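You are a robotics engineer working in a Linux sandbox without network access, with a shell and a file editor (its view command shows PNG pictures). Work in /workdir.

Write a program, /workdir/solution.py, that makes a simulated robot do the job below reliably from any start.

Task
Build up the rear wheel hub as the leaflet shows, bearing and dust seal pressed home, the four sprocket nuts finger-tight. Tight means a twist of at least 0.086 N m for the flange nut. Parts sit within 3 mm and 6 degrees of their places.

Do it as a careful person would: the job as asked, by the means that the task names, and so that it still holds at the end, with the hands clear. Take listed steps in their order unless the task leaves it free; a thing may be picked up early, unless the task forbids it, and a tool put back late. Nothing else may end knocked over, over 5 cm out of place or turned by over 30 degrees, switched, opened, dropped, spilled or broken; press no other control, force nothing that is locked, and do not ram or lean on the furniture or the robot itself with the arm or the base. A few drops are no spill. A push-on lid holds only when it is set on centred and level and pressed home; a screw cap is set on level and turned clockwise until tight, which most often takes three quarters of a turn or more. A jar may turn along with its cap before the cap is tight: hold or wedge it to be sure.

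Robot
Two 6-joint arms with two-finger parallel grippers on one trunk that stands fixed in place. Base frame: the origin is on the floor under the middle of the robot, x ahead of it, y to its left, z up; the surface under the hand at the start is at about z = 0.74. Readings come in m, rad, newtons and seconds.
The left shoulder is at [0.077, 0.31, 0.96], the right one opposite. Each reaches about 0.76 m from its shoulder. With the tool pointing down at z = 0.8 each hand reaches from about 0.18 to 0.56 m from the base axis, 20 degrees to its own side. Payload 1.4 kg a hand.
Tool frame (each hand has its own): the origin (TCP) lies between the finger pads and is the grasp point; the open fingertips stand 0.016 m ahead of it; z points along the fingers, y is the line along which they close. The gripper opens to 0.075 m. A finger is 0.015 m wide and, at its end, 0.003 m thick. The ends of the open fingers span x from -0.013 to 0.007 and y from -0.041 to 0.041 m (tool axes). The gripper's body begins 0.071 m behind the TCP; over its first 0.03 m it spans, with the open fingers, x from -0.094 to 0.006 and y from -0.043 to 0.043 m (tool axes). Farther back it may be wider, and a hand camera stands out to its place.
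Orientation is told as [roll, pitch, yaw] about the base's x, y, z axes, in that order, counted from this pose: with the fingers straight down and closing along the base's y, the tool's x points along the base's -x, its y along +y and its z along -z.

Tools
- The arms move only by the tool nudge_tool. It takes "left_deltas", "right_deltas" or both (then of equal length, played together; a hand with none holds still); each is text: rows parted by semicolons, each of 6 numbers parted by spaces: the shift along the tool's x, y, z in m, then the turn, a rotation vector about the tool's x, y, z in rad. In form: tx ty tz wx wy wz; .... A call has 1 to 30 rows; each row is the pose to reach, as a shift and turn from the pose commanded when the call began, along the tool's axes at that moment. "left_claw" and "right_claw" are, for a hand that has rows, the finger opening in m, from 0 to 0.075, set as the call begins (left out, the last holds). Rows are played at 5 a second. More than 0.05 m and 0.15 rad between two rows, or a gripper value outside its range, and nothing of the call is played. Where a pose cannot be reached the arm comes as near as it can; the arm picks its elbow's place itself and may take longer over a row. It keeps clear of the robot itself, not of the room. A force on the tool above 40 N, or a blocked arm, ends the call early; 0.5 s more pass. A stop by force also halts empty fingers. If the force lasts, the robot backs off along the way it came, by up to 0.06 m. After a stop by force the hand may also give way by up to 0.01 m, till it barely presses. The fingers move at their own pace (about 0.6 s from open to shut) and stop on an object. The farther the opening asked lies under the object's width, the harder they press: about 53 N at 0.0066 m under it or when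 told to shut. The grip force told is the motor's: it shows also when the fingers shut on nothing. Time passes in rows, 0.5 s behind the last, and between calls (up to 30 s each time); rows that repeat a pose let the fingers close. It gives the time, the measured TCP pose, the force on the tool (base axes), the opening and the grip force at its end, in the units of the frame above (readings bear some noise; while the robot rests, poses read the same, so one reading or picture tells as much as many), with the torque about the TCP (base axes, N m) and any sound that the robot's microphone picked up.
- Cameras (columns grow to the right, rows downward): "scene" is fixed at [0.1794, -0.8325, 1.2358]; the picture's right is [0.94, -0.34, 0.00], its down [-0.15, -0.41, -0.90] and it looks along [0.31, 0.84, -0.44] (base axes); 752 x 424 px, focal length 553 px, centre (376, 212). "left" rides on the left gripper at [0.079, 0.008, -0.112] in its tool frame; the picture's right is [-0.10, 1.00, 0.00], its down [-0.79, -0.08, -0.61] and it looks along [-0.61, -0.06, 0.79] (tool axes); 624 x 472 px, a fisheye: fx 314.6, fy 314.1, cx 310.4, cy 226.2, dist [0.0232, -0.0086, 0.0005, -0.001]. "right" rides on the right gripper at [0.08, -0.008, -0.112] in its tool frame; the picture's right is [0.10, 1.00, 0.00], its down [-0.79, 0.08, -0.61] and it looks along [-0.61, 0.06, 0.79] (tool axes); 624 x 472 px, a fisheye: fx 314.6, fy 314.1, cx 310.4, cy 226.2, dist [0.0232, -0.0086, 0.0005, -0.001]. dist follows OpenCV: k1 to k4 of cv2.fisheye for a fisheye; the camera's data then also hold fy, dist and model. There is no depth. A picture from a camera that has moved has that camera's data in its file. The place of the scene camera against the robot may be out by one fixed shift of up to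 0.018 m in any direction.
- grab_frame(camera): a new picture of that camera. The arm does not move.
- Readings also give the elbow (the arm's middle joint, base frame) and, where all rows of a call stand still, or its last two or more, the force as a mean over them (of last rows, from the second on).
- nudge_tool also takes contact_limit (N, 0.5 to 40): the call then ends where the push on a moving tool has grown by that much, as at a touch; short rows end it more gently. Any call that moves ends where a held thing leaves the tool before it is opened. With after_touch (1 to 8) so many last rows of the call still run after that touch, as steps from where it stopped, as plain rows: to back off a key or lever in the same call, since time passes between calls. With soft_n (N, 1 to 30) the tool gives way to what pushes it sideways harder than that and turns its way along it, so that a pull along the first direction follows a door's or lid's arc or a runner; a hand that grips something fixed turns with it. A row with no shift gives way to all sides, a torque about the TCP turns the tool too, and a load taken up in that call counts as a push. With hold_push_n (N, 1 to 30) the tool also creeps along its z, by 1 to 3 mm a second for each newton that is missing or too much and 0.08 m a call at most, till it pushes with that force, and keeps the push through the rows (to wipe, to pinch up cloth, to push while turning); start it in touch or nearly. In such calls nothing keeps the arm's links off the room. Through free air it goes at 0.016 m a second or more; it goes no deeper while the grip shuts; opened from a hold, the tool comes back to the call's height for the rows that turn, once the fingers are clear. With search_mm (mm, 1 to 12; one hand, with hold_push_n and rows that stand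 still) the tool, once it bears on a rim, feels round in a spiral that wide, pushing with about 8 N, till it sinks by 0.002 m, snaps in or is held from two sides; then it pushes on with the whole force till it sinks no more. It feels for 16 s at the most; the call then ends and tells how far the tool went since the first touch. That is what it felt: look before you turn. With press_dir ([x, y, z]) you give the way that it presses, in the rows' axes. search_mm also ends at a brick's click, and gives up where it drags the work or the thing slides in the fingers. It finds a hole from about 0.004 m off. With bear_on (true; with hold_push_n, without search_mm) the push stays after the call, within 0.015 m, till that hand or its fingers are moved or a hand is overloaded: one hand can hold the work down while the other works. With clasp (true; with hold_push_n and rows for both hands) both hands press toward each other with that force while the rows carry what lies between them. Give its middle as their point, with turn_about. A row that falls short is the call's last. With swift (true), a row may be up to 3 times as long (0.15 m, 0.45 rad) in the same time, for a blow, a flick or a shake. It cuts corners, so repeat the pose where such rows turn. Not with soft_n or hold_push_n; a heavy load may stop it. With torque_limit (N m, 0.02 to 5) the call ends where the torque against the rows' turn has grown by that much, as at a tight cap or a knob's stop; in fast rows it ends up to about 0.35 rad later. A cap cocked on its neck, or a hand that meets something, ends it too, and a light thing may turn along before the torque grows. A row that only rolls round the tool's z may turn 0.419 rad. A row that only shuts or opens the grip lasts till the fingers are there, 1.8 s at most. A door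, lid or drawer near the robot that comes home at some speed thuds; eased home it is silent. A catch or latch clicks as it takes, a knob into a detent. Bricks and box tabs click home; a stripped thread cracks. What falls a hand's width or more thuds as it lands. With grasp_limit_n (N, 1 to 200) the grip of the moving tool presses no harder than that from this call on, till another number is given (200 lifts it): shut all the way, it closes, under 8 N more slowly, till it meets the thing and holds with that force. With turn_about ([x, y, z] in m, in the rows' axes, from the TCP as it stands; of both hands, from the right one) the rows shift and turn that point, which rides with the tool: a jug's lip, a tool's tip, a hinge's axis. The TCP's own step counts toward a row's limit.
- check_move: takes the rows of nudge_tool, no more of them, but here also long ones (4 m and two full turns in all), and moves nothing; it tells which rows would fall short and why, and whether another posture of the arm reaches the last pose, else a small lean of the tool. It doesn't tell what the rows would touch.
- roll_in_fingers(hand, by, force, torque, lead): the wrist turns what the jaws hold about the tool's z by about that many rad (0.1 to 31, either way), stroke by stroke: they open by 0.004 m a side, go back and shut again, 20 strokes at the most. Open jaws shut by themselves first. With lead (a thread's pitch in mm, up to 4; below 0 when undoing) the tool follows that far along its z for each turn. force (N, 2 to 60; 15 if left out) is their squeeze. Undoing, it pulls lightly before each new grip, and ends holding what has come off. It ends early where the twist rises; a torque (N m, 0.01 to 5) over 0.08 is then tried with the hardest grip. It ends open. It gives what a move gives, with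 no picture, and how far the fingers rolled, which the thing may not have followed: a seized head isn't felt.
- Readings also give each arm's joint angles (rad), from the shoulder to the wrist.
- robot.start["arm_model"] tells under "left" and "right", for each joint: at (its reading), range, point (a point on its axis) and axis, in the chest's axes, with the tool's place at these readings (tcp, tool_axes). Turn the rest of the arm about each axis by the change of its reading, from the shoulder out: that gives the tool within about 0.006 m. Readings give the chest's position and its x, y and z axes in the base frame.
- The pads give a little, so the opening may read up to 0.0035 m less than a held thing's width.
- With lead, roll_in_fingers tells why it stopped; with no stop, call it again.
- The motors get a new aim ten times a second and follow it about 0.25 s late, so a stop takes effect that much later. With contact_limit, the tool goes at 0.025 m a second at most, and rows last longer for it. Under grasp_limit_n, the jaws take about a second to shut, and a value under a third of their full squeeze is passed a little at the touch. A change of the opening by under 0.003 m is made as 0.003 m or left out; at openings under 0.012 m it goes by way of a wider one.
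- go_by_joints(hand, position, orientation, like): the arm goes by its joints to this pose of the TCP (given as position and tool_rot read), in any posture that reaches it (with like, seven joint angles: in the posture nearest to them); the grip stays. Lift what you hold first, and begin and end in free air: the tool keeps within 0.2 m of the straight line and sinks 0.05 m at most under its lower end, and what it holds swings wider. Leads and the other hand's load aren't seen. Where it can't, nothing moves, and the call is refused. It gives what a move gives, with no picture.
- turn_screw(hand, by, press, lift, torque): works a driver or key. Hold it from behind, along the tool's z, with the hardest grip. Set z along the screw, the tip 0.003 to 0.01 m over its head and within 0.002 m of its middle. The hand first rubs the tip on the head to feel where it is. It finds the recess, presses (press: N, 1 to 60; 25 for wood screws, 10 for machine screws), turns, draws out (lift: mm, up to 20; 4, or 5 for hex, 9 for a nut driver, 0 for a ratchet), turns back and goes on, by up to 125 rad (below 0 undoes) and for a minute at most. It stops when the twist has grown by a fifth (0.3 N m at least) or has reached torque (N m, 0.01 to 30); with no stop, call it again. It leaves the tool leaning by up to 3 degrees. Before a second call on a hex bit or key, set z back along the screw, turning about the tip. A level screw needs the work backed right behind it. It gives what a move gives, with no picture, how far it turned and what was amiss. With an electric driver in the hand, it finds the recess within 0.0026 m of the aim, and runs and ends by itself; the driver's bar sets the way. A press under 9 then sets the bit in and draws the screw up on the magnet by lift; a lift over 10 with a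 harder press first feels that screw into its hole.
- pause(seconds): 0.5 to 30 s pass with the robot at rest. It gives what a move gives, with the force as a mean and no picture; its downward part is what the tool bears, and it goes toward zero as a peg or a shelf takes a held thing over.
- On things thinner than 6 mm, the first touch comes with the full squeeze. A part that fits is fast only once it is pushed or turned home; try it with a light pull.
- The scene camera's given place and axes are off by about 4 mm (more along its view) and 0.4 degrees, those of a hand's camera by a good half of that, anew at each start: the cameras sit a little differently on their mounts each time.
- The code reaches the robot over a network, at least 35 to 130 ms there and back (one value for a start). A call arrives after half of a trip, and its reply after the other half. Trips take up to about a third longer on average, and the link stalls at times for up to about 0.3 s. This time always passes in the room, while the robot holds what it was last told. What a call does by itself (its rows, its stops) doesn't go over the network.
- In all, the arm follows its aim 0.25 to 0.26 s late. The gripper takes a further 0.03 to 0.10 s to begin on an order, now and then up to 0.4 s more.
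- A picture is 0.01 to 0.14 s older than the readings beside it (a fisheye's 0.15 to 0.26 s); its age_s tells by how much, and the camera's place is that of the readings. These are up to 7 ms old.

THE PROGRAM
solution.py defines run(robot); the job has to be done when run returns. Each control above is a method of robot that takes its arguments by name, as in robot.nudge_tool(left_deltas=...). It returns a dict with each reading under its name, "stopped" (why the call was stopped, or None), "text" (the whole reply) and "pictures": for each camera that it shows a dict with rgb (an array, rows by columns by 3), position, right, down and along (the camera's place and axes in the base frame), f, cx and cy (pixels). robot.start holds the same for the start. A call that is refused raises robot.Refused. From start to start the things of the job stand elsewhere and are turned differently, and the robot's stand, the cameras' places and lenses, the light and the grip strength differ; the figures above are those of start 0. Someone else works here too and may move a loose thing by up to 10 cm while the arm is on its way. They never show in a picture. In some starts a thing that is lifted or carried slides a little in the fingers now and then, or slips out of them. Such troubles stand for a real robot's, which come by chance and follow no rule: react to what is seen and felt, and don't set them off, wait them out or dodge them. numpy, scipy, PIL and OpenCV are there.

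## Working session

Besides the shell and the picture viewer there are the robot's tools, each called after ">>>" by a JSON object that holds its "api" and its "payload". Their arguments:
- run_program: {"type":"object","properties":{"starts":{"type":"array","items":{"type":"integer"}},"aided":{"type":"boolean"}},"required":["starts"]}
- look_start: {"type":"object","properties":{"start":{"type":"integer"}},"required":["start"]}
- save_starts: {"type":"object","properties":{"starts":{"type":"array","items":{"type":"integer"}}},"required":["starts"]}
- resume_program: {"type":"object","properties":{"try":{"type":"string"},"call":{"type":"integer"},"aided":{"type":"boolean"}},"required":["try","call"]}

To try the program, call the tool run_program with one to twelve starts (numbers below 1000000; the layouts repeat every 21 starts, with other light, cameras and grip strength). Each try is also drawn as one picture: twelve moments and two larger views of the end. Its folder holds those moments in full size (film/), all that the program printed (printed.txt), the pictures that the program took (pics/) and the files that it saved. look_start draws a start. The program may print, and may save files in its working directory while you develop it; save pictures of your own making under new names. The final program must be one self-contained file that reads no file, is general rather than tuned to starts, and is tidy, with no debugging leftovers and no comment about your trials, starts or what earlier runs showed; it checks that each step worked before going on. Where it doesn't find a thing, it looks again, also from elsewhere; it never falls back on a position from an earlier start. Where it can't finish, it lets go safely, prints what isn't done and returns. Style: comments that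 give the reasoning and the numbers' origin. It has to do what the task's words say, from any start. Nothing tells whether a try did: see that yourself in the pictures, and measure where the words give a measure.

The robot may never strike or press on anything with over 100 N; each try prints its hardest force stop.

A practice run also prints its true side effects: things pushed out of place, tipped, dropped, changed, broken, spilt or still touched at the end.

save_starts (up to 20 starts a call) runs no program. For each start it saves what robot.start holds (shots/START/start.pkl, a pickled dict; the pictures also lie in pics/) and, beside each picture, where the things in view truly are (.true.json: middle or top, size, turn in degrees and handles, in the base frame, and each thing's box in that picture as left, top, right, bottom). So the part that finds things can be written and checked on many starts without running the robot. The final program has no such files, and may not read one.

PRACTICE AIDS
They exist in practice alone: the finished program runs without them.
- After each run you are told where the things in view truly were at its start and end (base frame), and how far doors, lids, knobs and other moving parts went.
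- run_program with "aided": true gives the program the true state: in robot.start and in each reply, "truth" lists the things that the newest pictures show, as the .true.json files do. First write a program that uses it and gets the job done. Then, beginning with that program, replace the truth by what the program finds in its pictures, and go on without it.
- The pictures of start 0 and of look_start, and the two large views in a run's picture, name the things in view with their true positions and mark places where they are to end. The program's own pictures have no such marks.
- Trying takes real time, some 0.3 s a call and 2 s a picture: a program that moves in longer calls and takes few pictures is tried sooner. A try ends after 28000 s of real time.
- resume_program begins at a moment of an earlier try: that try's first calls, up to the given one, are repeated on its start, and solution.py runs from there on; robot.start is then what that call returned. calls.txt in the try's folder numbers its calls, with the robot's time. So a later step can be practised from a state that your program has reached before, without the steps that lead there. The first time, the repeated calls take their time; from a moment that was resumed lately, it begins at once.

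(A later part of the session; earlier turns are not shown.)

```bash
cd /workdir; cat src/e_bench.py
```

```text
# ---------------------------------------------------------------- the kinds of parts

ALL_TURNS = np.array([turn(z=yaw) for yaw in np.arange(24) * 15 * DEG])
LEANS = tuple(np.arange(14) * 0.07)       # at 0.91 rad the camera comes down to the bench
SURE, DOUBTFUL = 0.6, 0.4        # shares of a shape's edges that match: on bare wood about 0.2 do
TIPS = 16 * MM                   # from the TCP to the fingertips


def round_grips(radius, z, width, angles, at=0):
    """Grips (x, y, height of the fingertips, yaw, width) that close along a radius of a circle about (at, 0)."""
    return [(at + radius * np.cos(a), radius * np.sin(a), z, a + side * np.pi / 2, width) for a in angles for side in (-1, 1)]


class Kind:
    """A sort of part. It looks alike in `turns` places round its axis (0: in all), and `discs` (x, y, radius, top) cover it."""

    def __init__(self, name, shape, colour, grips, count=1, turns=0, discs=None, rough=(), weight=0.3, rest=0, squeeze=200):
        self.name, self.shape, self.colour, self.count, self.turns = name, shape, colour, count, turns
        self.grips, self.rough, self.weight, self.rest, self.squeeze = grips, list(rough), weight, rest * MM, squeeze
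        self.discs = np.array(discs or [(0, 0, shape.radius / MM, shape.height / MM)]) * MM
        self.radius = (length(self.discs[:, :2]) + self.discs[:, 2]).max()
        self.sort, self.postures, self.flips, self.sure = self, [self], [], SURE
        self.gripped, self.leans = shape, LEANS          # how it looks in the fingers, and how far they may lean to lift it
        self.hull = np.vstack([arc(radius, z, at=(x, y))[::3, :3] * MM for x, y, radius, top in self.discs / MM for z in (0, top)])

    def may_fall(self, rotation, turns, discs, grips, flips, sure=SURE):
        """Adds a way to lie. Let go after any of the rotations `flips` (in degrees, the best first), it lies nearer to upright."""
        shape = Shape([self.shape.sharp], self.shape.solid, self.shape.barrels, self.shape.set_on_bench(rotation))
        # Where the proper grips are out of reach, it is brought nearer by any grip across its middle.
        rough = [(0, 0, grips[0][2], yaw, np.ptp(apply(turn(z=-yaw), shape.points)[:, 1]) / MM, 1.0) for yaw in ROUND[::3]]
        fallen = Kind(self.name, shape, self.colour, grips, turns=turns, discs=discs, squeeze=min(self.squeeze, 20),
                      rough=[grip for grip in rough if grip[4] < 60])
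        fallen.sort, fallen.flips = self, [shape.set_on_bench(turn(*np.multiply(flip, DEG))) for flip in flips]
        fallen.sure = sure
        self.postures.append(fallen)

    def yaws(self):
        """The turns to start a fit from: so close that the part's rim moves by 7 mm from one to the next."""
        return np.arange(0, 2 * np.pi / self.turns - 0.01, min(7 * MM / self.radius, 20 * DEG)) if self.turns else [0.0]

    def likenesses(self):
        """The turns that leave the part as it is."""
        return ALL_TURNS[::len(ALL_TURNS) // self.turns if self.turns else 1]

    def doubt(self, across):
        """How far a part that stands on the bench may be from where it is thought to be; the rack may tilt its sprocket."""
        return spread(across, 3, 3, 6) if self.rest else spread(across, 1.5, 0.4, 8)

    @functools.cache
    def grasps(self, leans, rough):
        """The tool's poses in the part's frame, with the width, the lean and a cost for each."""
        grasps = []
        for (x, y, z, yaw, width, *cost), lean in itertools.product(self.grips + self.rough * rough, leans):
            # The more the fingers lean, the more it is a corner, 6 mm off the axis, that grips and that is lowest.
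            corner = 5.4 * np.sin(lean)
            tips = tool_pose(np.array([x, y, z + (6 - abs(corner)) * abs(np.sin(lean))]) * MM, yaw, lean)
            grasps.append((tips @ shift(x=-corner * MM, z=-TIPS), width * MM, lean, abs(lean) + sum(cost)))
        return [np.array(column) for column in zip(*grasps)]


ROUND, HALF_ROUND, QUARTERS = np.arange(36) * 10 * DEG, np.arange(18) * 10 * DEG, np.arange(4) * 90 * DEG
# The hub is drawn along by its wall, clear of the ribs and above the flange.
HUBS = Kind("hub", HUB, "grey", round_grips(58.4, 54, 4.2, np.add.outer(QUARTERS, np.arange(25, 66, 10) * DEG).ravel()),
            turns=4, discs=[(0, 0, 72, 50.3), (0, 0, 60.5, 62)], weight=0)
CARRIERS = Kind("carrier", CARRIER, "grey", round_grips(0, 27, 51.6, QUARTERS[:2]), turns=4,
                discs=[(0, 0, 58, 24), (0, 0, 49, 41)], weight=4.7)
# The sprocket is wider than the fingers open, so they take it between bore and rim. It lies on a rack.
SPROCKETS = Kind("sprocket", SPROCKET, "black", round_grips(49.7, 1, 47, ROUND), turns=4, discs=[(0, 0, 74, 6)], weight=6.2, rest=9)
SPROCKETS.leans = LEANS[:3]      # leaning more, only the fingertips' corners hold the thin plate
# A damper is taken lightly, since it squashes, and across its middle, where it hangs level. Failing that it is taken
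# by one lobe; out of reach, askew; at worst from corner to corner, which mostly just spins it round.
DAMPERS = Kind("damper", DAMPER, "black",
               round_grips(39.3, 14, 31.5, [0], -POCKET) + [(*grip, 0.35) for grip in round_grips(40, 15, 30.6, (-0.41, 0.41), -POCKET)],
               count=4, turns=1, squeeze=15, discs=[(1, 17.5, 21, 22), (1, -17.5, 21, 22)],
               rough=[(x, y, 12, yaw + skew, width, 0.45) for x, y, _, yaw, width in round_grips(40, 0, 31, (-0.5, -0.3, 0.3, 0.5), -POCKET)
                      for skew in (-0.15, 0, 0.15)]
               + [(-7.5, side * 10.3, 12, side * 67 * DEG + yaw, 58, 1.1) for side in (-1, 1) for yaw in QUARTERS[1::2]])
DAMPERS.gripped = damper_shape(0.98)
# The bearing is taken high up. Let go less than 3 mm deep in its seat, it may tip and jam.
BEARINGS = Kind("bearing", BEARING, "red", round_grips(0, 7.3, 36.6, HALF_ROUND))
# The seal is soft; held by its wall it stays round.
SEALS = Kind("seal", SEAL, "green", round_grips(16, 2.5, 8, ROUND), squeeze=12)
TUBES = Kind("tube", TUBE, "black", round_grips(0, 21, 18.9, HALF_ROUND))
COLLARS = Kind("collar", COLLAR, "plain", round_grips(0, 12, 22.4, HALF_ROUND))
NUTS = Kind("nut", NUT, "brass", round_grips(0, 4.5, 13, np.arange(3) * np.pi / 3), count=4, turns=6, squeeze=30)
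# Large parts come first, so that no small one is made out in a piece of a large one.
KINDS = [HUBS, CARRIERS, SPROCKETS, DAMPERS, BEARINGS, SEALS, TUBES, COLLARS, NUTS]
# The carrier with sprocket, nuts and seal fixed to it is lifted by the 6 mm of its boss that stand out.
UNITS = Kind("carrier", UNIT, "black", round_grips(0, 31.8, 51.6, QUARTERS[:2]), turns=4,
             discs=[(0, 0, 74, 30.3), (0, 0, 54, 42.3)], weight=11.5)
UNITS.leans = LEANS[:2]

# How a part may lie that has slipped out of the fingers. Taken with the fingers leaning one way and let go with them
# leaning the other, it turns by a right angle or so; the rest it falls by itself, or it takes a second go.
FLIP_LEANS = tuple(np.arange(-8, 14) * 0.07)
TUBES.may_fall(turn(y=90 * DEG), 2, [(x, 0, 12.6, 19) for x in (-8.5, 8.5)], [(x, 0, 3, yaw, 18.9) for x in (-6, 0) for yaw in (0, np.pi)],
               [(0, 85, 0), (0, 74, 0)])
COLLARS.may_fall(turn(y=90 * DEG), 2, [(0, 0, 15.5, 22.4)], [(x, 0, 5, yaw, 22.4) for x in (0, 3) for yaw in (0, np.pi)],
                 [(0, -80, 0), (0, -66, 0)], sure=0.5)
NUTS.may_fall(turn(y=100 * DEG), 1, [(0, 0, 10, 17)], [(x, 0, 3, yaw, 15.5) for x in (0, 2) for yaw in (0, np.pi)], [(0, -85, 0), (0, -70, 0)], sure=0.53)
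NUTS.may_fall(turn(y=np.pi), 6, [(0, 0, 8.6, 12)], [(0, 0, 5, yaw, 17) for yaw in (0, np.pi)], [(0, 85, 0), (0, 68, 0)])
# Upside down, a damper is taken by one lobe and stood on the other. From its outer or inner side or either end,
# it is tipped toward its bridge.
DAMPERS.may_fall(turn(y=np.pi), 1, [(0, 17.5, 21, 22), (0, -17.5, 21, 22)], round_grips(40, 13, 30.6, (np.pi - 0.5, np.pi + 0.5), POCKET),
                 [angle * np.array([side * np.cos(0.5), -np.sin(0.5), 0]) for angle in (105, 95, 85) for side in (-1, 1)])
for SPIN, TOP, PLACES in ((0, 36, (-14, 14)), (180, 36, (-14, 14)), (135, 52, (-13,)), (-135, 52, (13,))):
    DAMPERS.may_fall(turn(y=90 * DEG) @ turn(z=SPIN * DEG), 1, [(0, y, 16, TOP) for y in (-20, 0, 20)],
                     [(0, y, TOP - 16, yaw, 22) for y in PLACES for yaw in QUARTERS[1::2]], [(0, -55, 0), (0, -45, 0)], sure=0.68)


class Part:
    def __init__(self, kind, pose):
        self.kind, self.shape, self.pose, self.level = kind, kind.shape, pose, TABLE
        self.fitted, self.fast = False, False        # whether it is in its place, and whether it holds there

    def discs(self):
        """Rows of x, y, radius and the height of the top, on the bench."""
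        tops = apply(self.pose, self.kind.discs[:, [0, 1, 3]])
        return np.c_[tops[:, :2], self.kind.discs[:, 2], tops[:, 2]]


# ---------------------------------------------------------------- the bench and what lies on it

CELL = 2.5 * MM
GRID = np.stack(np.meshgrid(np.arange(0.2, 0.96, CELL), np.arange(-0.7, 0.7, CELL), indexing="ij"), -1)


def disc(radius):
    return cv2.getStructuringElement(cv2.MORPH_ELLIPSE, (2 * round(radius / CELL) + 1,) * 2)


def lookup(chart, points):
    cells = np.clip(np.round((points[..., :2] - GRID[0, 0]) / CELL).astype(int), 0, np.array(chart.shape) - 1)
    return chart[cells[..., 0], cells[..., 1]]


def largest_patch(mask):
    """The convex hull of a mask's largest patch."""
    count, patches, sizes, _ = cv2.connectedComponentsWithStats(mask)
    hull = np.zeros_like(mask)
    if count > 1:
        cv2.fillConvexPoly(hull, cv2.convexHull(cv2.findNonZero(np.uint8(patches == 1 + sizes[1:, -1].argmax()))), 1)
    return hull


def stencil(kind, yaw):
    """Weights that count the cells under a part for it and those just round it against it."""
    half = round(kind.radius / CELL) + 5
    inside = np.zeros((2 * half + 1,) * 2, np.uint8)
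    corners = np.round(apply(turn(z=yaw), kind.hull)[:, 1::-1] / CELL * 16).astype(np.int32) + 16 * half
    cv2.fillConvexPoly(inside, cv2.convexHull(corners), 1, shift=4)
    inside, around = cv2.erode(inside, disc(CELL)), cv2.dilate(inside, disc(4 * CELL)) - inside
    return inside / inside.sum() - 0.7 * around / around.sum()


class Bench:
    def __init__(self):
        self.kinds, self.parts = KINDS, []
        self.lost = []                               # kinds and last places of parts that have yet to be looked for
        self.dropped = set()                         # the kinds of which one may have fallen over
        self.hints = []                              # places where something was seen that may be a missing part
        # How far each cell lies inside the bench's free top. Until that is seen, it is taken to be what both hands reach.
        self.margin = np.min((0.24, 0.35) - abs(GRID - (0.54, 0)), axis=-1)
        # The leaflet's ends in y and its foot as a polynomial in y. Until it is seen, it is taken to be near and wide.
        self.leaflet = -1.0, 1.0, [0.0, 0.62]

    def all(self, kind):
        return [part for part in self.parts if part.kind.sort is kind]

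    def missing(self):
        return [kind for kind in self.kinds if len(self.all(kind)) < kind.count]

    def hear(self, sound):
        """A push fit snaps as it takes and pops as it lets go. It is the bearing that pops; it may snap back by itself."""
        for part in self.all(SEALS) * (sound == "snap") + self.all(BEARINGS):
            if part.fitted and part.fast != (sound == "snap"):
                part.fast = not part.fast
                break

    def unite(self, carrier):
        """Takes the carrier and all that sits on it for one loose part."""
        united = {part.kind for part in self.parts if part.fitted} - {HUBS, TUBES, BEARINGS, DAMPERS}
        self.kinds = [UNITS] + [kind for kind in self.kinds if kind not in united]
        self.parts = [part for part in self.parts if part is carrier or part.kind not in united]
        carrier.kind, carrier.shape, carrier.fitted = UNITS, UNIT, False

    def around(self, pose, *but):
        """The parts, as (shape, pose), that are near enough to hide something at this pose."""
        return [(part.shape, part.pose) for part in self.parts
                if part not in but and length(part.pose[:2, 3] - pose[:2, 3]) < part.kind.radius + 0.1]

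    def votes(self, views, colour, z, farthest):
        """For each cell at height z: how many views show it in this colour, and how many show it at all."""
        shown, seen = np.zeros((2, *GRID.shape[:2]), np.float32)
        for view in views:
            unexplained = np.uint8(view.past_hand)
            for part in self.parts:
                cv2.fillConvexPoly(unexplained, cv2.convexHull(np.int32(np.round(view.project(apply(part.pose, part.kind.hull))))), 0)
            unexplained = cv2.erode(unexplained, np.ones((7, 7)))
            pixels = np.float32(view.project(np.dstack([GRID, np.full(GRID.shape[:2], z)])))
            near = length(GRID - view.eye[:2]) < farthest
            shown += near * cv2.remap(unexplained * view.colours[colour], pixels, None, cv2.INTER_NEAREST)
            seen += near * cv2.remap(unexplained, pixels, None, cv2.INTER_NEAREST)
        return shown, seen

    def best_views(self, views, kind, pose, *but):
        """The views that show most of a part at this pose, the best first."""
        shown = []
        for view in views:
            if view.in_frame(view.project(apply(pose, kind.hull))).mean() > 0.75:
                extents = [view.trace(edges, pose)[3].sum() for edges in (
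                    view.seen_edges(kind.shape, pose, self.around(pose, *but)), view.seen_edges(kind.shape, pose, (), past_hand=False))]
                if extents[0] > 0.6 * extents[1]:
                    shown.append((extents[0], view))
        return [view for _, view in sorted(shown, key=lambda pair: -pair[0])]

    def refine(self, view, shape, guess, doubt, pixels, *but, yaws=(0,), reach=5):
        """The best fit of a shape within so many pixels of `guess`, from a start at each of these further turns."""
        others, fits = self.around(guess, *but), []
        for yaw in yaws:
            start = guess @ turn(z=yaw)
            # The slide gives a direction; the range is that which departs least from the guess, above all in height.
            ray = view.slide(shape, start, pixels, others)[:3, 3] - view.eye
            weighted = ray / doubt[:3] ** 2
            start = rigid(start[:3, :3], view.eye + ray * (weighted @ (guess[:3, 3] - view.eye)) / (weighted @ ray))
            fits.append(view.fit(shape, start, doubt, others, reach))
        return best_fit(fits)

    def patches(self, views, kind):
        """Where a patch of this kind's colour and size stands out, as (score, pose), the likeliest first."""
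        level = TABLE + kind.rest
        shown, seen = self.votes(views, kind.colour, level + kind.shape.height / 2, 0.45)
        # Floor and leaflet are grey and black too: along their borders nothing stands out.
        share = np.where(self.margin > 0, shown / (seen + 0.3), kind.colour in ("plain", "grey", "black"))
        yaws = kind.yaws()[::2] if kind.turns == 1 else [0.0]
        scores = np.array([cv2.filter2D(share, -1, stencil(kind, yaw)) for yaw in yaws])
        scores *= (self.margin > 0) & (self.gaps(GRID) > 0.5 * kind.discs[0, 2])
        while scores.max() > 0.28:
            index, *cell = np.unravel_index(scores.argmax(), scores.shape)
            yield scores.max(), upright((*GRID[tuple(cell)], level), yaws[index])
            scores *= length(GRID - GRID[tuple(cell)]) > max(kind.radius, 0.02)

    def identify(self, views, kinds, guess, *but):
        """The part, of one of these kinds, that explains most of what the best two views show near `guess`, and how well it matches."""
        found = []
        for view in self.best_views(views, kinds[0], guess, *but)[:2]:
            for kind in kinds:
                # A damper's patch tells which way it lies, though not which is its front; unless it stands on end.
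                lengthwise = kind.sort is DAMPERS and kind.shape.height < 0.04
                yaws = np.add.outer([0, np.pi], [-0.2, 0, 0.2]).ravel() if lengthwise else kind.yaws()
                found.append(self.refine(view, kind.shape, guess, kind.doubt(8), 12 + 12 * (kind.shape.height > 0.04), *but, yaws=yaws))
        if not found:
            return None, 0
        fits = np.reshape(found, (-1, len(kinds))).T
        evidence = [sum(fit.extent * (fit.match - kind.sure + 0.2) for fit in each) for kind, each in zip(kinds, fits)]
        best = best_fit(fits[np.argmax(evidence)])
        LOG("identify", views, kinds, guess, fits, evidence)
        return Part(kinds[np.argmax(evidence)], best.pose), best.match

    def search(self, views):
        """Adds the missing parts that these views show."""
        self.hints = []
        for kind in self.missing():
            for score, guess in itertools.islice(self.patches(views, kind), 6 if kind.radius > 0.03 else 20):
                # The more ways a part may lie, the sooner something else fits: only a clear patch may be a fallen part.
                part, match = self.identify(views, kind.postures if kind in self.dropped and score > 0.4 else [kind], guess)
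                LOG("patch", kind.name, guess[:2, 3], float(score), float(match))
                free = part and lookup(self.margin, part.pose[:2, 3]) > 3 * MM and self.gaps(part.pose[:2, 3]) > 0.5 * kind.discs[0, 2]
                if free and match > part.kind.sure:
                    self.parts.append(part)
                elif lookup(self.margin, guess[:2, 3]) > 0.015:
                    self.hints.append((score, kind, guess[:2, 3]))
                if kind not in self.missing():
                    break

    def resight(self, view, part, pixels):
        """Takes a loose part's place from this view. Returns how well it matched there."""
        guess = part.pose if part.kind.rest else levelled(part.pose, part.level)
        # A nut's flats show only from close by.
        yaws = np.array([0, -20, 20]) * DEG if part.kind.sort is NUTS and pixels > 5 else [0]
        fit = self.refine(view, part.shape, guess, part.kind.doubt(0.4 * pixels), pixels, part, yaws=yaws)
        if fit.match > DOUBTFUL:
            part.pose = fit.pose if part.kind.rest else levelled(fit.pose, fit.pose[2, 3])
        LOG("sight", part, view, fit.match, guess)
        return fit.match

    def lose(self, part):
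        self.parts.remove(part)
        self.lost.append((part.kind.sort, part.pose[:2, 3]))
        self.dropped.add(part.kind.sort)

    def review(self, view, *but):
        """Checks the loose parts near the hand, and strikes out those that are no longer where they were."""
        for part in [part for part in self.parts if not part.fitted and part not in but]:
            if length(part.pose[:2, 3] - view.tool[:2, 3]) < 0.1 + part.kind.radius and self.best_views([view], part.kind, part.pose, part):
                if self.resight(view, part, 12) < DOUBTFUL - 0.07:
                    self.lose(part)

    def discs(self, *but):
        return np.vstack([np.zeros((0, 4))] + [part.discs() for part in self.parts if part not in but])

    def gaps(self, places, *but):
        """How far these places lie from the nearest part."""
        return functools.reduce(np.minimum, (length(places[..., :2] - (x, y)) - radius for x, y, radius, _ in self.discs(*but)), 1.0)

    def chart(self, views):
        """Finds the bench's top from where the views show wood, and on it the leaflet from where they show paper."""
        wood, seen = self.votes(views, "wood", TABLE, 0.6)
        paper, _ = self.votes(views, "grey", TABLE, 0.6)
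        top = largest_patch(cv2.erode(np.uint8(wood > 0.6 * seen), disc(CELL)))
        paper = top * (paper > 0.5 * seen) * (wood < 0.15 * seen)
        for operation, radius in ((cv2.MORPH_CLOSE, 0.005), (cv2.MORPH_OPEN, 0.015), (cv2.MORPH_CLOSE, 0.04)):
            paper = cv2.morphologyEx(paper, operation, disc(radius))
        paper = largest_patch(paper)
        if paper.any():
            # Of the leaning leaflet only the foot is seen where it is.
            columns = np.flatnonzero(paper.any(axis=0))
            x, y = GRID[paper.argmax(axis=0)[columns], columns].T
            foot = np.polyfit(y[len(y) // 5:-len(y) // 5], x[len(y) // 5:-len(y) // 5], 1)
            ends = y[x < np.polyval(foot, y) + 0.03]
            self.leaflet = ends.min(), ends.max(), foot
        # No finger reaches 0.8 m from its shoulder.
        reached = np.max([0.8 - length(GRID - shoulder[:2]) for shoulder in SHOULDERS.values()], axis=0)
        self.margin = np.min([cv2.distanceTransform(top, cv2.DIST_L2, 5) * CELL, reached,
                              self.off_leaflet(np.dstack([GRID, np.full(top.shape, TABLE)]))], axis=0)

    def off_leaflet(self, points):
        """How far points are from the leaflet. It leans back by some 30 degrees; 24 are allowed for."""
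        right, left, foot = self.leaflet
        x, y, z = np.moveaxis(points, -1, 0)
        return np.maximum(np.maximum(right - y, y - left), 0.91 * (np.polyval(foot, y) + 0.45 * (z - TABLE) - x)) - 4 * MM

    def clearance(self, points, *but):
        """For each set of points: how near it comes to the leaflet or a part."""
        least = self.off_leaflet(points).min(axis=-1)
        for x, y, radius, top in self.discs(*but):
            least = np.minimum(least, np.maximum(length(points[..., :2] - (x, y)) - radius, points[..., 2] - top).min(axis=-1))
        return least

    def skyline(self):
        """The height of the highest part; that of the hub, if it is yet to be found."""
        return max(TABLE + HUB.height, self.discs()[:, 3].max(initial=0))
```

```bash
cd /workdir; cat src/c_view.py | sed -n 1,188p
```

```text
# ---------------------------------------------------------------- pictures and the fitting of shapes to them

SIGHT_STEPS = np.r_[np.arange(1.2, 20, 1.0), np.arange(20, 130, 2.0)] * MM
# The circles of hub and carrier match at any turn, and one edge of a rib is easily taken for the other. So a fit
# is started at each of these turns.
QUARTER_TURN = np.arange(-42, 43, 6) * DEG


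def camera_pose(picture):
    left, _, right = np.linalg.svd(np.c_[picture["right"], picture["down"], picture["along"]])
    return rigid(left @ right, picture["position"])


class Fit:
    """Where a shape was found, what the picture alone tells of that, and how well its edges matched."""

    def __init__(self, pose, weight, match, extent):
        self.pose, self.weight, self.match, self.extent = pose, weight, match, extent


def best_fit(fits):
    return max(fits, key=lambda fit: fit.match)


def recent(method):
    """A property that is kept only for the last few views, to save memory."""
    return property(functools.lru_cache(maxsize=4)(method))


class View:
    """A picture of a hand's fisheye camera, taken at the joint readings `joints`."""

    def __init__(self, picture, arm, joints, opening):
        self.rgb, self.arm, self.joints, self.opening = picture["rgb"], arm, joints, opening
        self.focal = np.array([picture["f"], picture["fy"]])
        self.centre = np.array([picture["cx"], picture["cy"]])
        self.bend = np.r_[np.asarray(picture["dist"])[::-1], 1]
        self.locate()

    def locate(self):
        """Takes up the arm's newest calibration."""
        self.tool = self.arm.true_pose(self.joints)
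        self.camera = self.tool @ self.arm.mount()
        self.eye, self.to_camera = self.camera[:3, 3], inverse(self.camera)

    @recent
    def image(self):
        return cv2.GaussianBlur(self.rgb.astype(np.float32), (0, 0), 0.6)

    @recent
    def grain(self):
        """The picture's gradients as complex numbers, squared so that they don't tell which side is the brighter."""
        blurred = cv2.GaussianBlur(self.image, (0, 0), 1.2)
        slope = (cv2.Sobel(blurred, -1, 1, 0) + 1j * cv2.Sobel(blurred, -1, 0, 1)) / 8
        slope = np.take_along_axis(slope, abs(slope).argmax(axis=2)[..., None], 2)[..., 0]
        return (slope ** 2 / (abs(slope) ** 2 + 4)).astype(np.complex64)

    def colours(self):
        """Masks of the materials. Tones are logarithms counted from the bench's wood, which cancels light and cast."""
        red, green, blue = np.moveaxis(np.log(self.image + 4), -1, 0)
        tone, warmth = np.dstack([red - green, blue - green, green]), (red - blue) * (green > 3.5)
        red, blue, light = np.moveaxis(tone - np.median(tone[warmth >= 0.75 * np.percentile(warmth, 85)], axis=0), -1, 0)
        plain = (blue - red > 0.22) & (red > -0.45)
        return {"wood": (abs(red) < 0.07) & (abs(blue) < 0.09), "plain": plain,
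                "black": plain & (light < -0.25), "grey": plain & (light > -0.45),
                "brass": (blue < -0.1) & (blue + red < -0.15) & (red > -0.3), "red": red > 0.35, "green": red < -0.45}

    def past_hand(self):
        """A mask of the pixels that show something else than the hand and the lens's dark corners."""
        rows, columns = self.rgb.shape[:2]
        pixels = np.stack(np.meshgrid(np.arange(4, columns, 8), np.arange(4, rows, 8)), -1)
        blind = self.behind_hand(self.eye + self.rays(pixels.reshape(-1, 2))).reshape(pixels.shape[:2])
        blind |= length((pixels - self.centre) / self.focal) > 1.05
        return cv2.resize(cv2.dilate(np.uint8(blind), np.ones((3, 3))), (columns, rows), interpolation=cv2.INTER_NEAREST) == 0

    def project(self, points):
        points = apply(self.to_camera, points)
        aside = length(points[..., :2]) + 1e-12
        angle = np.arctan2(aside, points[..., 2])
        scale = angle * np.polyval(self.bend, np.minimum(angle, 1.5) ** 2) / aside
        return points[..., :2] * scale[..., None] * self.focal + self.centre

    def rays(self, pixels):
        flat = (pixels - self.centre) / self.focal
        angle = bent = length(flat) + 1e-12
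        for _ in range(4):
            angle = bent / np.polyval(self.bend, angle ** 2)
        rays = np.concatenate([flat * (np.sin(angle) / bent)[..., None], np.cos(angle)[..., None]], -1)
        return rays @ self.camera[:3, :3].T

    def in_frame(self, pixels, margin=5):
        return np.all((pixels > margin) & (pixels < np.array(self.rgb.shape[1::-1]) - 1 - margin), axis=-1)

    def hidden(self, points, things):
        """Which points lie behind any of the (shape, pose) pairs."""
        toward = self.eye - points
        sight = points[:, None] + (toward / length(toward)[:, None])[:, None] * SIGHT_STEPS[:, None]
        hidden = np.zeros(len(points), bool)
        for shape, pose in things:
            hidden |= shape.contains(apply(inverse(pose), sight)).any(axis=1)
        return hidden

    def behind_hand(self, points):
        toward = self.eye - points
        # The hand lies between 0.06 and 0.2 m from its camera.
        ranges = np.minimum(np.arange(0.06, 0.2, 1.5 * MM), length(toward)[:, None] - MM)
        sight = self.eye - (toward / length(toward)[:, None])[:, None] * ranges[..., None]
        return hand(self.opening).contains(apply(inverse(self.tool), sight)).any(axis=1)

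    def seen_edges(self, shape, pose, others, past_hand=True):
        """The shape's edges, in its own frame, that nothing hides."""
        edges = shape.outline(apply(inverse(pose), self.eye))
        edges = edges[self.in_frame(self.project(apply(pose, edges[:, :3])))]
        points = apply(pose, edges[:, :3])
        hidden = self.hidden(points, [(shape, pose), *others])
        return edges[~(hidden | self.behind_hand(points))] if past_hand else edges[~hidden]

    def trace(self, edges, pose):
        """Points, pixels, the unit normals there and the pixels that each point stands for."""
        points = apply(pose, edges[:, :3])
        pixels = self.project(points)
        along = self.project(points + edges[:, 3:] @ pose[:3, :3].T * 0.1) - pixels
        extent = length(along) + 1e-9
        return points, pixels, along[:, ::-1] * [-1, 1] / extent[:, None], extent * 10

    def nearest_edges(self, pixels, normals, reach):
        """How far along each normal the likeliest step in colour lies, and its contrast."""
        steps = np.arange(-reach - 1, reach + 1.01, 0.5)
        image, colours = self.image, 0
        for aside in (-1, 0, 1):
            spots = (pixels + aside * normals[:, ::-1] * [-1, 1])[:, None] + normals[:, None] * steps[:, None]
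            colours = colours + cv2.remap(image, spots.astype(np.float32), None, cv2.INTER_CUBIC) / 3
        slope = length(colours[:, 2:] - colours[:, :-2])
        before, here, after, steps = slope[:, :-2], slope[:, 1:-1], slope[:, 2:], steps[2:-2]
        merit = np.where((here >= before) & (here > after), np.sqrt(here) * np.exp(-(steps / reach) ** 2), 0)
        best = np.arange(len(merit)), merit.argmax(axis=1)
        peak = 0.25 * (before[best] - after[best]) / np.minimum(before[best] - 2 * here[best] + after[best], -1e-6)
        brightness = colours[:, 2:-2][best].mean(axis=1)
        return steps[best[1]] + np.clip(peak, -0.5, 0.5), (merit[best] > 0) * here[best] / (3 + 0.03 * brightness)

    def fit(self, shape, guess, doubt, others=(), reach=4, past_hand=True):
        """Moves the shape from `guess` (standard deviations `doubt`) until its edges lie on the picture's."""
        pose, prior = guess, np.diag(1 / doubt ** 2)
        reaches = [r for r in (12, 9, 7, 5, 4, 3) if r <= reach] + [2.5, 2, 2, 1.5, 1.5]
        for count, reach in enumerate(reaches):
            if count in (0, len(reaches) - 3):
                edges = self.seen_edges(shape, pose, others, past_hand)
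            if len(edges) < 8:
                return Fit(guess, np.zeros((6, 6)), 0.0, 0.0)
            points, pixels, normals, extent = self.trace(edges, pose)
            miss, contrast = self.nearest_edges(pixels, normals, reach)
            slopes = np.stack([((self.project(points + 1e-5 * axis) - pixels) * normals).sum(1) for axis in np.eye(3)], 1) / 1e-5
            jacobian = np.c_[slopes, np.cross(points - pose[:3, 3], slopes)]
            # An edge is good to a quarter of a pixel over stretches of 15 pixels: about one unit of weight a pixel.
            weights = extent * np.minimum(contrast, 1) / (1 + (miss / (0.3 * reach)) ** 2) * min(1, (2 / reach) ** 2)
            weight, pull = jacobian.T @ (jacobian * weights[:, None]), jacobian.T @ (weights * miss)
            # Blur and chamfers blunt a part's apparent size by some 0.15 mm, and so the range that follows from it.
            ray = np.r_[pose[:3, 3] - self.eye, 0, 0, 0] * 0.15 * MM / shape.radius
            keep = np.eye(6) - np.outer(weight @ ray, ray) / (1 + ray @ weight @ ray)
            weight, pull = keep @ weight, keep @ pull
            pose = moved(pose, np.linalg.solve(weight + prior, pull - prior @ offset(guess, pose)))
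        hits = np.minimum(contrast, 1) * np.exp(-(miss / 0.8) ** 2)
        return Fit(pose, weight, np.average(hits, weights=extent), extent.sum())

    def slide(self, shape, pose, radius, others=(), past_hand=True):
        """The pose swung about the camera, by up to `radius` pixels, to where its edges match best."""
        edges = self.seen_edges(shape, pose, others, past_hand)
        if len(edges) < 8:
            return pose
        points, pixels, normals, extent = self.trace(edges, pose)
        field, score = np.pad(self.grain, radius), 0
        for (u, v), normal, size in zip(np.round(pixels).astype(int), normals, extent):
            score = score + size * (field[v:v + 2 * radius + 1, u:u + 2 * radius + 1] * complex(normal[0], -normal[1]) ** 2).real
        best = np.array(np.unravel_index(score.argmax(), score.shape)[::-1]) - radius
        ray = points.mean(axis=0) - self.eye
        slopes = [self.project(self.eye + ray + 1e-5 * np.cross(axis, ray)) - self.project(self.eye + ray) for axis in np.eye(3)]
        swing = np.linalg.pinv(np.transpose(slopes) / 1e-5, rcond=1e-3) @ best
        return shift(*self.eye) @ turn(*swing) @ shift(*-self.eye) @ pose

    def seek(self, shape, guess, pixels):
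        """The best fit of the hub or the carrier within so many pixels of a guess that is poor in range, tilt and turn."""
        doubt = spread(20, 20, 4, 6)
        starts = [shift(*(guess[:3, 3] - self.eye) * share) @ guess for share in (-0.1, 0, 0.1)]
        rough = best_fit(self.fit(shape, self.slide(shape, start, pixels), doubt, reach=9) for start in starts)
        return best_fit(self.fit(shape, rough.pose @ turn(z=yaw), doubt, reach=5) for yaw in QUARTER_TURN)
```

```bash
cd /workdir; cat dev/off.py dev/mk.sh; sed -n 1,140p dev/log.py
```

```text
import sys,glob,pickle,time; sys.path.insert(0,'/workdir/dev')
exec(''.join(open(f).read() for f in sorted(glob.glob('/workdir/src/[a-z]_*.py'))))
np.set_printoptions(precision=4,suppress=True,linewidth=200)
class FakeArm:
    def __init__(s,cam,tool,side): s.cam,s.tool,s.side=cam,tool,side
    def true_pose(s,q): return s.tool
    def mount(s): return inverse(s.tool)@s.cam
def mkview(l,raw=False):
    cam,tool=l['raw'] if raw else (l['camera'],l['tool'])
    return View(dict(rgb=l['rgb'],f=l['focal'][0],fy=l['focal'][1],cx=l['centre'][0],cy=l['centre'][1],dist=l['bend'][:4][::-1]),FakeArm(cam,tool,l['side']),None,l['opening'])
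def sheet(ims,cols,name='/workdir/v/m.png',size=None):
    if size: ims=[cv2.resize(i,(size,size*i.shape[0]//i.shape[1]),interpolation=cv2.INTER_AREA) for i in ims]
    while len(ims)%cols: ims.append(ims[0]*0)
    cv2.imwrite(name,np.vstack([np.hstack(ims[i:i+cols]) for i in range(0,len(ims),cols)]))
SURV=[0,1,2,3,4,5,6,7,8,9,13,19]
def surv(i): return pickle.load(open(f'/workdir/runs/028_start{i}/survey.pkl','rb'))
def truth_pose(t):
    T=upright((*t['centre'][:2],t['foot_top_z'][0]),t['yaw']*DEG)
    return T
_x=open('/workdir/dev/xlib.py').read(); exec(_x[_x.index('def draw('):_x.index('def look_pose')])
import json
def loadpic(f):
    p={k:(np.array(v) if isinstance(v,list) else v) for k,v in json.load(open(f[:-4]+'.json')).items()}; p['rgb']=cv2.imread(f)[...,::-1].copy(); return p
def alltruth(i):
    out=[]
    for f in glob.glob(f'/workdir/shots/{i}/pics/*.true.json'):
        for t in json.load(open(f))['things']:
            if not any(t['name']==o['name'] and t['centre']==o['centre'] for o in out): out.append(t)
    return out
def rawarms(i):
    class FR: start=pickle.load(open(f'/workdir/shots/{i}/start.pkl','rb'))
    return {h:Arm(FR,h,dict(FR.start),lambda s:None) for h in SHOULDERS}
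def rawview(arms,f,opening=.05):
    a=arms[f[:-4].split('_')[-1]]; p=loadpic(f); return View(p,a,a.joints(camera_pose(p)@inverse(a.given_mount)),opening)
def LOG(*a): pass
_x=open('/workdir/dev/log.py').read(); exec(_x[_x.index('import pickle'):_x.index('def LOG')]); 
class NoRobot:
    class Refused(Exception): pass
def kload(f):
    return load(f,NoRobot)
def ckjob(run,n):
    "the job at the last checkpoint before call n"
    best=None
    for l in open(f'/workdir/runs/{run}/log.txt'):
        if 'CHECKPOINT' in l and (best is None or int(l.split()[0][1:])<=n): best=int(l.split()[-1])
    return kload(f'/workdir/runs/{run}/ck{best:02d}.pkl')['job']
def pview(run,n,opening,job=None):
    "picture n of a run as a calibrated View"
    job=job or ckjob(run,n); f=picfile(run,n)
    return rawview({h.side:h for h in job.hands},f,opening)
def picfile(run,n):
    calls=[int(l.split()[0]) for l in open(f'/workdir/runs/{run}/calls.txt') if 'grab_frame' in l]
    pics=sorted((f for f in glob.glob(f'/workdir/runs/{run}/pics/*.png') if not os.path.basename(f).startswith('000_')),key=lambda f:int(os.path.basename(f).split('_')[0]))
    return pics[calls.index(n)]
#!/bin/bash
# dev build: mk.sh "{'until':3}"   final build: mk.sh final
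cd /workdir
if [ "$1" = final ]; then cat src/[a-z]_*.py | grep -v '^ *LOG(' > solution.py; else echo "${1:-dict()}" > dev/cfg.txt; cat src/[a-z]_*.py dev/log.py > solution.py; fi
python -m py_compile solution.py


# ---- development logger (never part of the final program)
import pickle, os, traceback, io
np.set_printoptions(precision=3,suppress=True,linewidth=200)
DEV=dict(n=0,t=0,truth=[],pic=0,step=0,job=None)
def W(*a):
    with open('log.txt','a') as f: print('#%d t%.0f'%(DEV['n'],DEV['t']),*a,file=f)
def tilt_of(pose): return np.arccos(np.clip(pose[2,2],-1,1))
def mm(v): return '['+' '.join('%.1f'%x for x in np.ravel(v)*1e3)+']'
def six(v): return '['+' '.join('%.1f'%x for x in v*([1e3]*3+[57.3]*3))+']'
def extra(r): return ' | '.join(l for l in r['text'].split('\n') if not l.startswith(('time','left_','right_','chest','stops so far')) and 'joints allow' not in l and l)
class Spy:
    def __init__(s,robot): s.robot=robot; s.start=robot.start; s.Refused=robot.Refused
    def __getattr__(s,k):
        def f(**a):
            try: r=getattr(s.robot,k)(**a)
            except s.Refused as e: W('REFUSED',k,e); raise
            DEV['n']+=1; DEV['t']=r.get('time',DEV['t'])
            if k=='grab_frame': DEV['truth']=r.get('truth') or []
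            elif extra(r) and 'go_by' not in k: W('  said:',extra(r)[:200])
            return r
        return f
def draw(view,items,name=None,half=None,size=400):
    pts=[]
    for shape,pose,*o in items:
        e=view.seen_edges(shape,pose,o[0] if o else ())
        if len(e)==0: continue
        _,px,n,_=view.trace(e,pose); m,c=view.nearest_edges(px,n,2); pts.append(np.c_[px,(abs(m)<.6)&(c>.5)])
    pts=np.vstack(pts) if pts else np.array([[312,230,0.]])
    c=(pts[:,:2].max(0)+pts[:,:2].min(0))/2; hw=half or max(45,np.ptp(pts[:,:2],axis=0).max()/2+15); sc=size/2/hw
    M=np.array([[sc,0,size/2-c[0]*sc],[0,sc,size/2-c[1]*sc]]); im=cv2.warpAffine(view.rgb[...,::-1].copy(),M,(size,size),flags=cv2.INTER_CUBIC)
    for u in pts: cv2.circle(im,tuple(int(v) for v in (u[:2]@M[:,:2].T+M[:,2])*16),14,(0,255,0) if u[2] else (0,0,255),-1,cv2.LINE_AA,4)
    if name:
        os.makedirs('d',exist_ok=True); cv2.putText(im,name,(3,14),0,.5,(0,255,255),1); cv2.imwrite('d/'+name+'.jpg',im,[1,88])
    return im
class Pk(pickle.Pickler):
    def persistent_id(s,o):
        if isinstance(o,Spy): return 'robot'
        if isinstance(o,(Kind,Shape)):
            for k,v in globals().items():
                if v is o: return k
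            for K in KINDS:
                for i,P in enumerate(K.postures):
                    if o is P or o is P.shape: return 'KINDS[%d].postures[%d]'%(KINDS.index(K),i)+('' if o is P else '.shape')
        if isinstance(o,type) and o.__name__=='Refused': return 'refused'
        if isinstance(o,type) and globals().get(o.__name__) is o and o.__name__ in('Job','Hand','Bench','Part','View','Fit','Arm','Calibration'): return o.__name__
def dump(name,o):
    with open(name,'wb') as f: Pk(f).dump(o)
def load(name,robot=None):
    class U(pickle.Unpickler):
        def persistent_load(s,k): return robot if k=='robot' else getattr(robot,'Refused',None) if k=='refused' else eval(k)
    return U(open(name,'rb')).load()
def keep(tag,view,**o):
    os.makedirs('k',exist_ok=True); v=View.__new__(View); v.__dict__={k:x for k,x in view.__dict__.items() if k not in('image','grain','colours','past_hand','arm')}
    dump('k/%04d_%s.pkl'%(DEV['n'],tag),dict(view=v,truth=DEV['truth'],**o))
TN=dict(sprocket='chain')
def true_of(kind,near):
    L=[t for t in DEV['truth'] if TN.get(kind.name,kind.name) in t['name'] and not(kind.name=='sprocket' and 'carrier' in t['name'])]
    if L:
        t=min(L,key=lambda t:length(np.array(t['centre'][:2])-near[:2])); return np.array([*t['centre'][:2],t['foot_top_z'][0]]),t
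    return None,None
def true_rel(part_kind,pose):
    J=DEV['job']; b,_=true_of(J.base.kind,J.base.pose[:3,3])
    if b is None: return ''
    p,t=true_of(part_kind,pose[:3,3]+b-J.base.pose[:3,3])
    return '' if p is None else 'TRUE-est %s h%.0f'%(mm((p-b)-(pose[:3,3]-J.base.pose[:3,3])),1e3*np.ptp(t['foot_top_z']))
def LOG(tag,*a):
    J=DEV['job']; name='%04d_%s'%(DEV['n'],tag)
    if tag in('ferry','drag','fetch','flip'):
        p=a[0]; W(tag,p.part.kind.name,p.hand.side,'lean %.2f cost %.2f'%(np.arccos(min(1,-p.grasp[2,2])),p.cost),mm(p.part.pose[:2,3]),'->',mm(p.goal[:2,3]))
    elif tag=='gauge':
        rel,held,view,hand=a; base=DEV['basefit']; W(tag,six(rel),'m %.2f %.2f'%(held.match,base.match),'w%.1f'%(hand.opening()*1e3),true_rel(hand.part.kind,held.pose))
        draw(view,[(hand.part.shape,held.pose,J.bench.around(J.base.pose)),(J.base.shape,J.base.pose,J.bench.around(J.base.pose,J.base)+[(hand.part.shape,held.pose)])],name); keep(tag,view,held=hand.part,fit=held,parts=J.bench.parts,base=J.base)
    elif tag=='height':
        part,h,fit,view=a; W(tag,part.kind.name,'%.1f tilt %.1f m %.2f'%(h*1e3,tilt_of(inverse(J.base.pose)@fit.pose)/DEG,fit.match),true_rel(part.kind,fit.pose))
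        draw(view,[(part.shape,fit.pose,J.bench.around(part.pose,part))],name); keep(tag,view,part=part,parts=J.bench.parts,base=J.base)
    elif tag=='identify':
        views,kinds,guess,fits,ev=a
        if len(kinds)>1 and max(f.match for f in fits.ravel())>.45:
            p,t=true_of(kinds[0],guess[:3,3]); W(tag,kinds[0].name,mm(guess[:2,3]),'->',np.argmax(ev),np.round(ev),[round(float(max(f.match for f in e)),2) for e in fits],'TRUE',t and (mm(p-guess[:3,3]),t.get('tilt'),'h%.0f'%(1e3*np.ptp(t['foot_top_z']))))
            best=fits[np.argmax(ev)]; v=J.bench.best_views(views,kinds[0],guess)[0]; draw(v,[(kinds[np.argmax(ev)].shape,best[0].pose)],name+'%d'%(guess[1,3]*1e3)); keep(tag+'%d'%(guess[1,3]*1e3),v,guess=guess,sort=kinds[0],parts=J.bench.parts)
    elif tag=='patch':
        if J.bench.dropped and a[2]>.35: W(tag,a[0],mm(a[1]),'s %.2f m %.2f'%a[2:])
    elif tag=='base':
        view,fit,others,held=a; d=offset(J.base.pose,fit.pose); DEV['basefit']=fit; _,T=true_of(J.base.kind,fit.pose[:3,3]); ye=wrapped(yaw_of(fit.pose)-T['yaw']*DEG,np.pi/2)/DEG if T else 0; abs(ye)>2.5 and W('  YAW ERROR %.1f'%ye)
        if fit.match<.5 or (not held and (length(d[:3])>.004 or abs(d[5])>.02)): W('  base m %.2f'%fit.match,six(d)); draw(view,[(J.base.shape,fit.pose,others)],name); keep(tag,view,parts=J.bench.parts,base=J.base,others=others)
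    elif tag=='sight':
        part,view,m,old=a; (m<.6 or length(offset(old,part.pose)[:3])>.0025) and W(tag,part.kind.name,'m %.2f moved'%m,six(offset(old,part.pose)),'z %.1f'%(1e3*(part.pose[2,3]-TABLE))); draw(view,[(part.shape,part.pose)],name)
    elif tag=='grip':
        hand,view,fit,grasp=a; W(tag,'w%.1f m %.2f'%(hand.opening()*1e3,fit.match),'off',six(offset(np.eye(4),grasp@hand.grip))); draw(view,[(hand.part.shape,fit.pose)],name)
    elif tag=='arrive':
        h,P=a
        with open('arrive.txt','a') as f: _print(DEV['n'],int(h.side=='left'),h.part.kind.weight if h.part else 0,h.arrivals,*np.r_[P[:3,3],offset(h.pose(),P),h.trim].round(5),file=f)
    elif tag=='held':
        hand,view,fit,guess=a
        if length(offset(guess,fit.pose)[:3])>.001 or fit.match<.55: W('  held m %.2f slid'%fit.match,six(offset(guess,fit.pose))); draw(view,[(hand.part.shape,fit.pose)],name)
    elif tag in('circle','press','stroke','miss'): W(tag,*[six(x) if isinstance(x,np.ndarray) else '%.4g'%x if isinstance(x,float) else x for x in a])
    else: W(tag,*['%.4g'%x if isinstance(x,float) else x for x in a])
def upgrade(job):
    class F: start=pickle.load(open('/workdir/shots/0/start.pkl','rb')); Refused=Exception
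    fresh=Job(F)
    for o,f in [(job,fresh),(job.bench,fresh.bench),*zip(job.hands,fresh.hands)]:
        for k,v in f.__dict__.items(): o.__dict__.setdefault(k,v)
_print=print
def print(*a,**k):
    if not k: W('>>',*a)
    if k or not str(a[0]).startswith('Done'): _print(*[str(x)[:110] for x in a] if not k else a,**k)
def run(robot):
    R=Spy(robot); cfg=eval(open('/workdir/dev/cfg.txt').read())
    if cfg.get('resume'):
        S=load(cfg['resume'],R); job=S['job']; DEV.update(n=S['n'],step=S['step']); job.refusal=R.Refused; upgrade(job); exec(cfg.get('fix',''))
    else: job=Job(R)
    DEV['job']=job; left=[s for s in job.steps()[DEV['step']:cfg.get('until')] if s[0] not in cfg.get('skip',())]
    try:
        while left and job.persevere(left[0][1]):
            print('Done:',left.pop(0)[0]); DEV['step']+=1
            r=job.hands[0].readings; r.pop('pictures',None); dump('ck%02d.pkl'%DEV['step'],dict(job=job,n=DEV['n'],step=DEV['step'])); W('CHECKPOINT',DEV['step'])
        job.persevere(job.withdraw)
    except Exception: _print(traceback.format_exc()[-700:]); W(traceback.format_exc())
    print('Not done: '+left[0][0] if left else 'ALL DONE','t=%.0f'%DEV['t'])
_run=run
def run(robot):
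    cfg=eval(open('/workdir/dev/cfg.txt').read())
    if not cfg.get('exp'): return _run(robot)
    R=Spy(robot)
    if cfg.get('resume'): S=load(cfg['resume'],R); job=S['job']; DEV.update(n=S['n'],step=S['step']); job.refusal=R.Refused; upgrade(job)
    else: job=Job(R)
    DEV['job']=job; g=dict(globals(),job=job,R=R); exec(open('/workdir/dev/'+cfg['exp']).read(),g)
```

```bash
cd /workdir; grep -n "damper" runs/056_start128/log.txt | head -30; awk -F'[# ]' '$2>=355 && $2<=420' runs/056_start128/log.txt | cut -c1-170 | head -70
```

```text
89:#210 t379 fetch damper left lean 0.00 cost 0.11 [416.8 228.9] -> [398.9 -52.0]
90:#218 t398 sight damper m 0.27 moved [0.0 0.0 -1.1 0.4 -0.0 0.0] z -1.1
91:#218 t398 >> Setback: the damper isn't where it was
92:#222 t402 identify damper [452.5 137.5] -> 0 [126.  96. -19.  -8.   3. -22.] [0.74, 0.73, 0.42, 0.46, 0.49, 0.41] TRUE ('[-7.5 13.5 0.0]', 0, 'h22')
93:#222 t402 patch damper [452.5 137.5] s 0.61 m 0.74
101:#222 t402 find damper [0.417 0.229] ['collar', 'nut']
102:#222 t402 fetch damper left lean 0.00 cost 0.09 [451.6 138.4] -> [397.0 -53.3]
119:#266 t481 >> Done: damper 1
121:#267 t482 fetch damper left lean 0.28 cost 0.38 [548.6 127.5] -> [385.3 -102.6]
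122:#275 t501 sight damper m 0.76 moved [-1.3 2.6 -0.5 0.0 0.0 0.3] z -0.5
138:#313 t561 >> Done: damper 2
140:#316 t567 rake damper [0.027 1.01  1.   ] 0.6926
142:#319 t575 sight damper m 0.75 moved [-4.5 -1.1 2.0 0.0 0.0 0.4] z 2.0
145:#330 t594 sight damper m 0.74 moved [-0.3 3.2 0.6 0.0 0.0 0.7] z 0.6
146:#330 t594 identify damper [667.5 137.5] -> 0 [136. 120. -20. -37.  -4. -21.] [0.78, 0.8, 0.42, 0.38, 0.47, 0.41] TRUE ('[-8.5 16.5 0.0]', 0, 'h22')
147:#330 t594 patch damper [667.5 137.5] s 0.66 m 0.78
155:#330 t594 find damper [0.658 0.133] ['collar', 'nut']
156:#330 t594 ferry damper left lean 0.84 cost 2.51 [670.2 136.7] -> [420.0 80.0]
157:#333 t603 sight damper m 0.68 moved [-3.3 -1.8 2.7 0.0 0.0 0.1] z 2.7
158:#335 t605 sight damper m 0.73 moved [-0.5 0.2 3.2 0.0 0.0 0.1] z 3.2
159:#337 t607 sight damper m 0.65 moved [0.2 -0.1 3.0 0.0 0.0 -0.1] z 3.0
161:#339 t610 sight damper m 0.65 moved [-1.4 1.2 3.2 0.0 0.0 2.0] z 3.2
163:#341 t612 sight damper m 0.44 moved [-0.8 0.9 2.6 0.0 0.0 1.4] z 2.6
165:#343 t614 sight damper m 0.64 moved [-1.0 0.8 3.3 0.0 0.0 2.2] z 3.3
168:#354 t633 fetch damper right lean 0.00 cost 0.11 [423.1 77.3] -> [436.2 -117.5]
196:#438 t760 >> Setback: the damper doesn't sit right, and has to come out again
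197:#439 t760 ferry damper right lean 0.00 cost 0.49 [436.5 -118.2] -> [420.0 -500.0]
198:#443 t767 sight damper m 0.30 moved [0.0 0.0 -1.0 0.1 -0.2 -0.0] z 60.1
199:#443 t767 >> Setback: the damper isn't where it was
202:#445 t769 find damper [ 0.437 -0.118] ['damper', 'collar', 'nut']
#365 t653 miss [0.6 0.0 -2.3 -0.2 0.0 0.1]
#367 t655 miss [0.6 0.8 -0.5 0.1 0.1 -0.2]
#369 t658 grip w31.9 m 0.34 off [0.2 -0.9 0.1 -0.1 0.3 -4.1]
#373 t665   held m 0.41 slid [-0.3 -0.2 -0.2 0.5 -0.1 -1.9]
#373 t665 gauge [0.6 0.0 74.3 0.4 0.5 -2.0] m 0.41 0.78 w31.9 TRUE-est [-2.0 -0.8 3.7] h23
#375 t668   held m 0.39 slid [-0.6 -0.1 0.0 0.4 0.1 -1.5]
#375 t668 gauge [0.1 0.1 68.6 -0.0 0.5 -1.3] m 0.39 0.78 w31.9 TRUE-est [-0.7 -0.2 3.5] h23
#378 t672   held m 0.39 slid [-5.9 -3.6 -3.5 0.2 2.2 -1.3]
#378 t672 gauge [0.8 -5.4 45.6 -1.0 1.4 -2.6] m 0.39 0.73 w31.6 TRUE-est [3.5 3.1 5.6] h30
#380 t675   held m 0.39 slid [-0.5 -0.1 -0.2 -0.3 0.6 -0.0]
#380 t675 gauge [0.4 -3.2 61.4 -1.3 0.3 -0.2] m 0.39 0.76 w31.6 TRUE-est [3.7 3.4 5.7] h29
#382 t677   held m 0.32 slid [0.2 -0.4 -0.1 -0.6 -0.4 -0.2]
#382 t677 gauge [-0.1 0.4 67.9 0.3 -0.5 -0.0] m 0.32 0.79 w31.6 TRUE-est [2.9 4.1 7.1] h27
#385 t682   held m 0.31 slid [-0.7 0.4 -0.1 0.9 1.7 -0.1]
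#385 t682 gauge [-1.2 0.2 52.7 -0.6 1.0 -0.2] m 0.31 0.76 w31.6 TRUE-est [3.4 3.4 7.4] h26
#395 t699 press 3.0 False [10.5 5.7 21.6 1.7 -2.8 -0.2]
#396 t700 press 6.0 False [10.1 4.7 20.2 1.6 -2.9 -0.3]
#398 t701 tips 22.5
#407 t716 press 4.0 False [11.0 4.9 21.5 1.4 -3.1 -0.1]
#408 t718 press 9.0 False [10.8 3.8 20.3 1.1 -2.8 -0.1]
#410 t719 tips 22.59
#420 t734 press 6.0 False [10.0 5.2 20.3 1.2 -3.1 -0.0]
```

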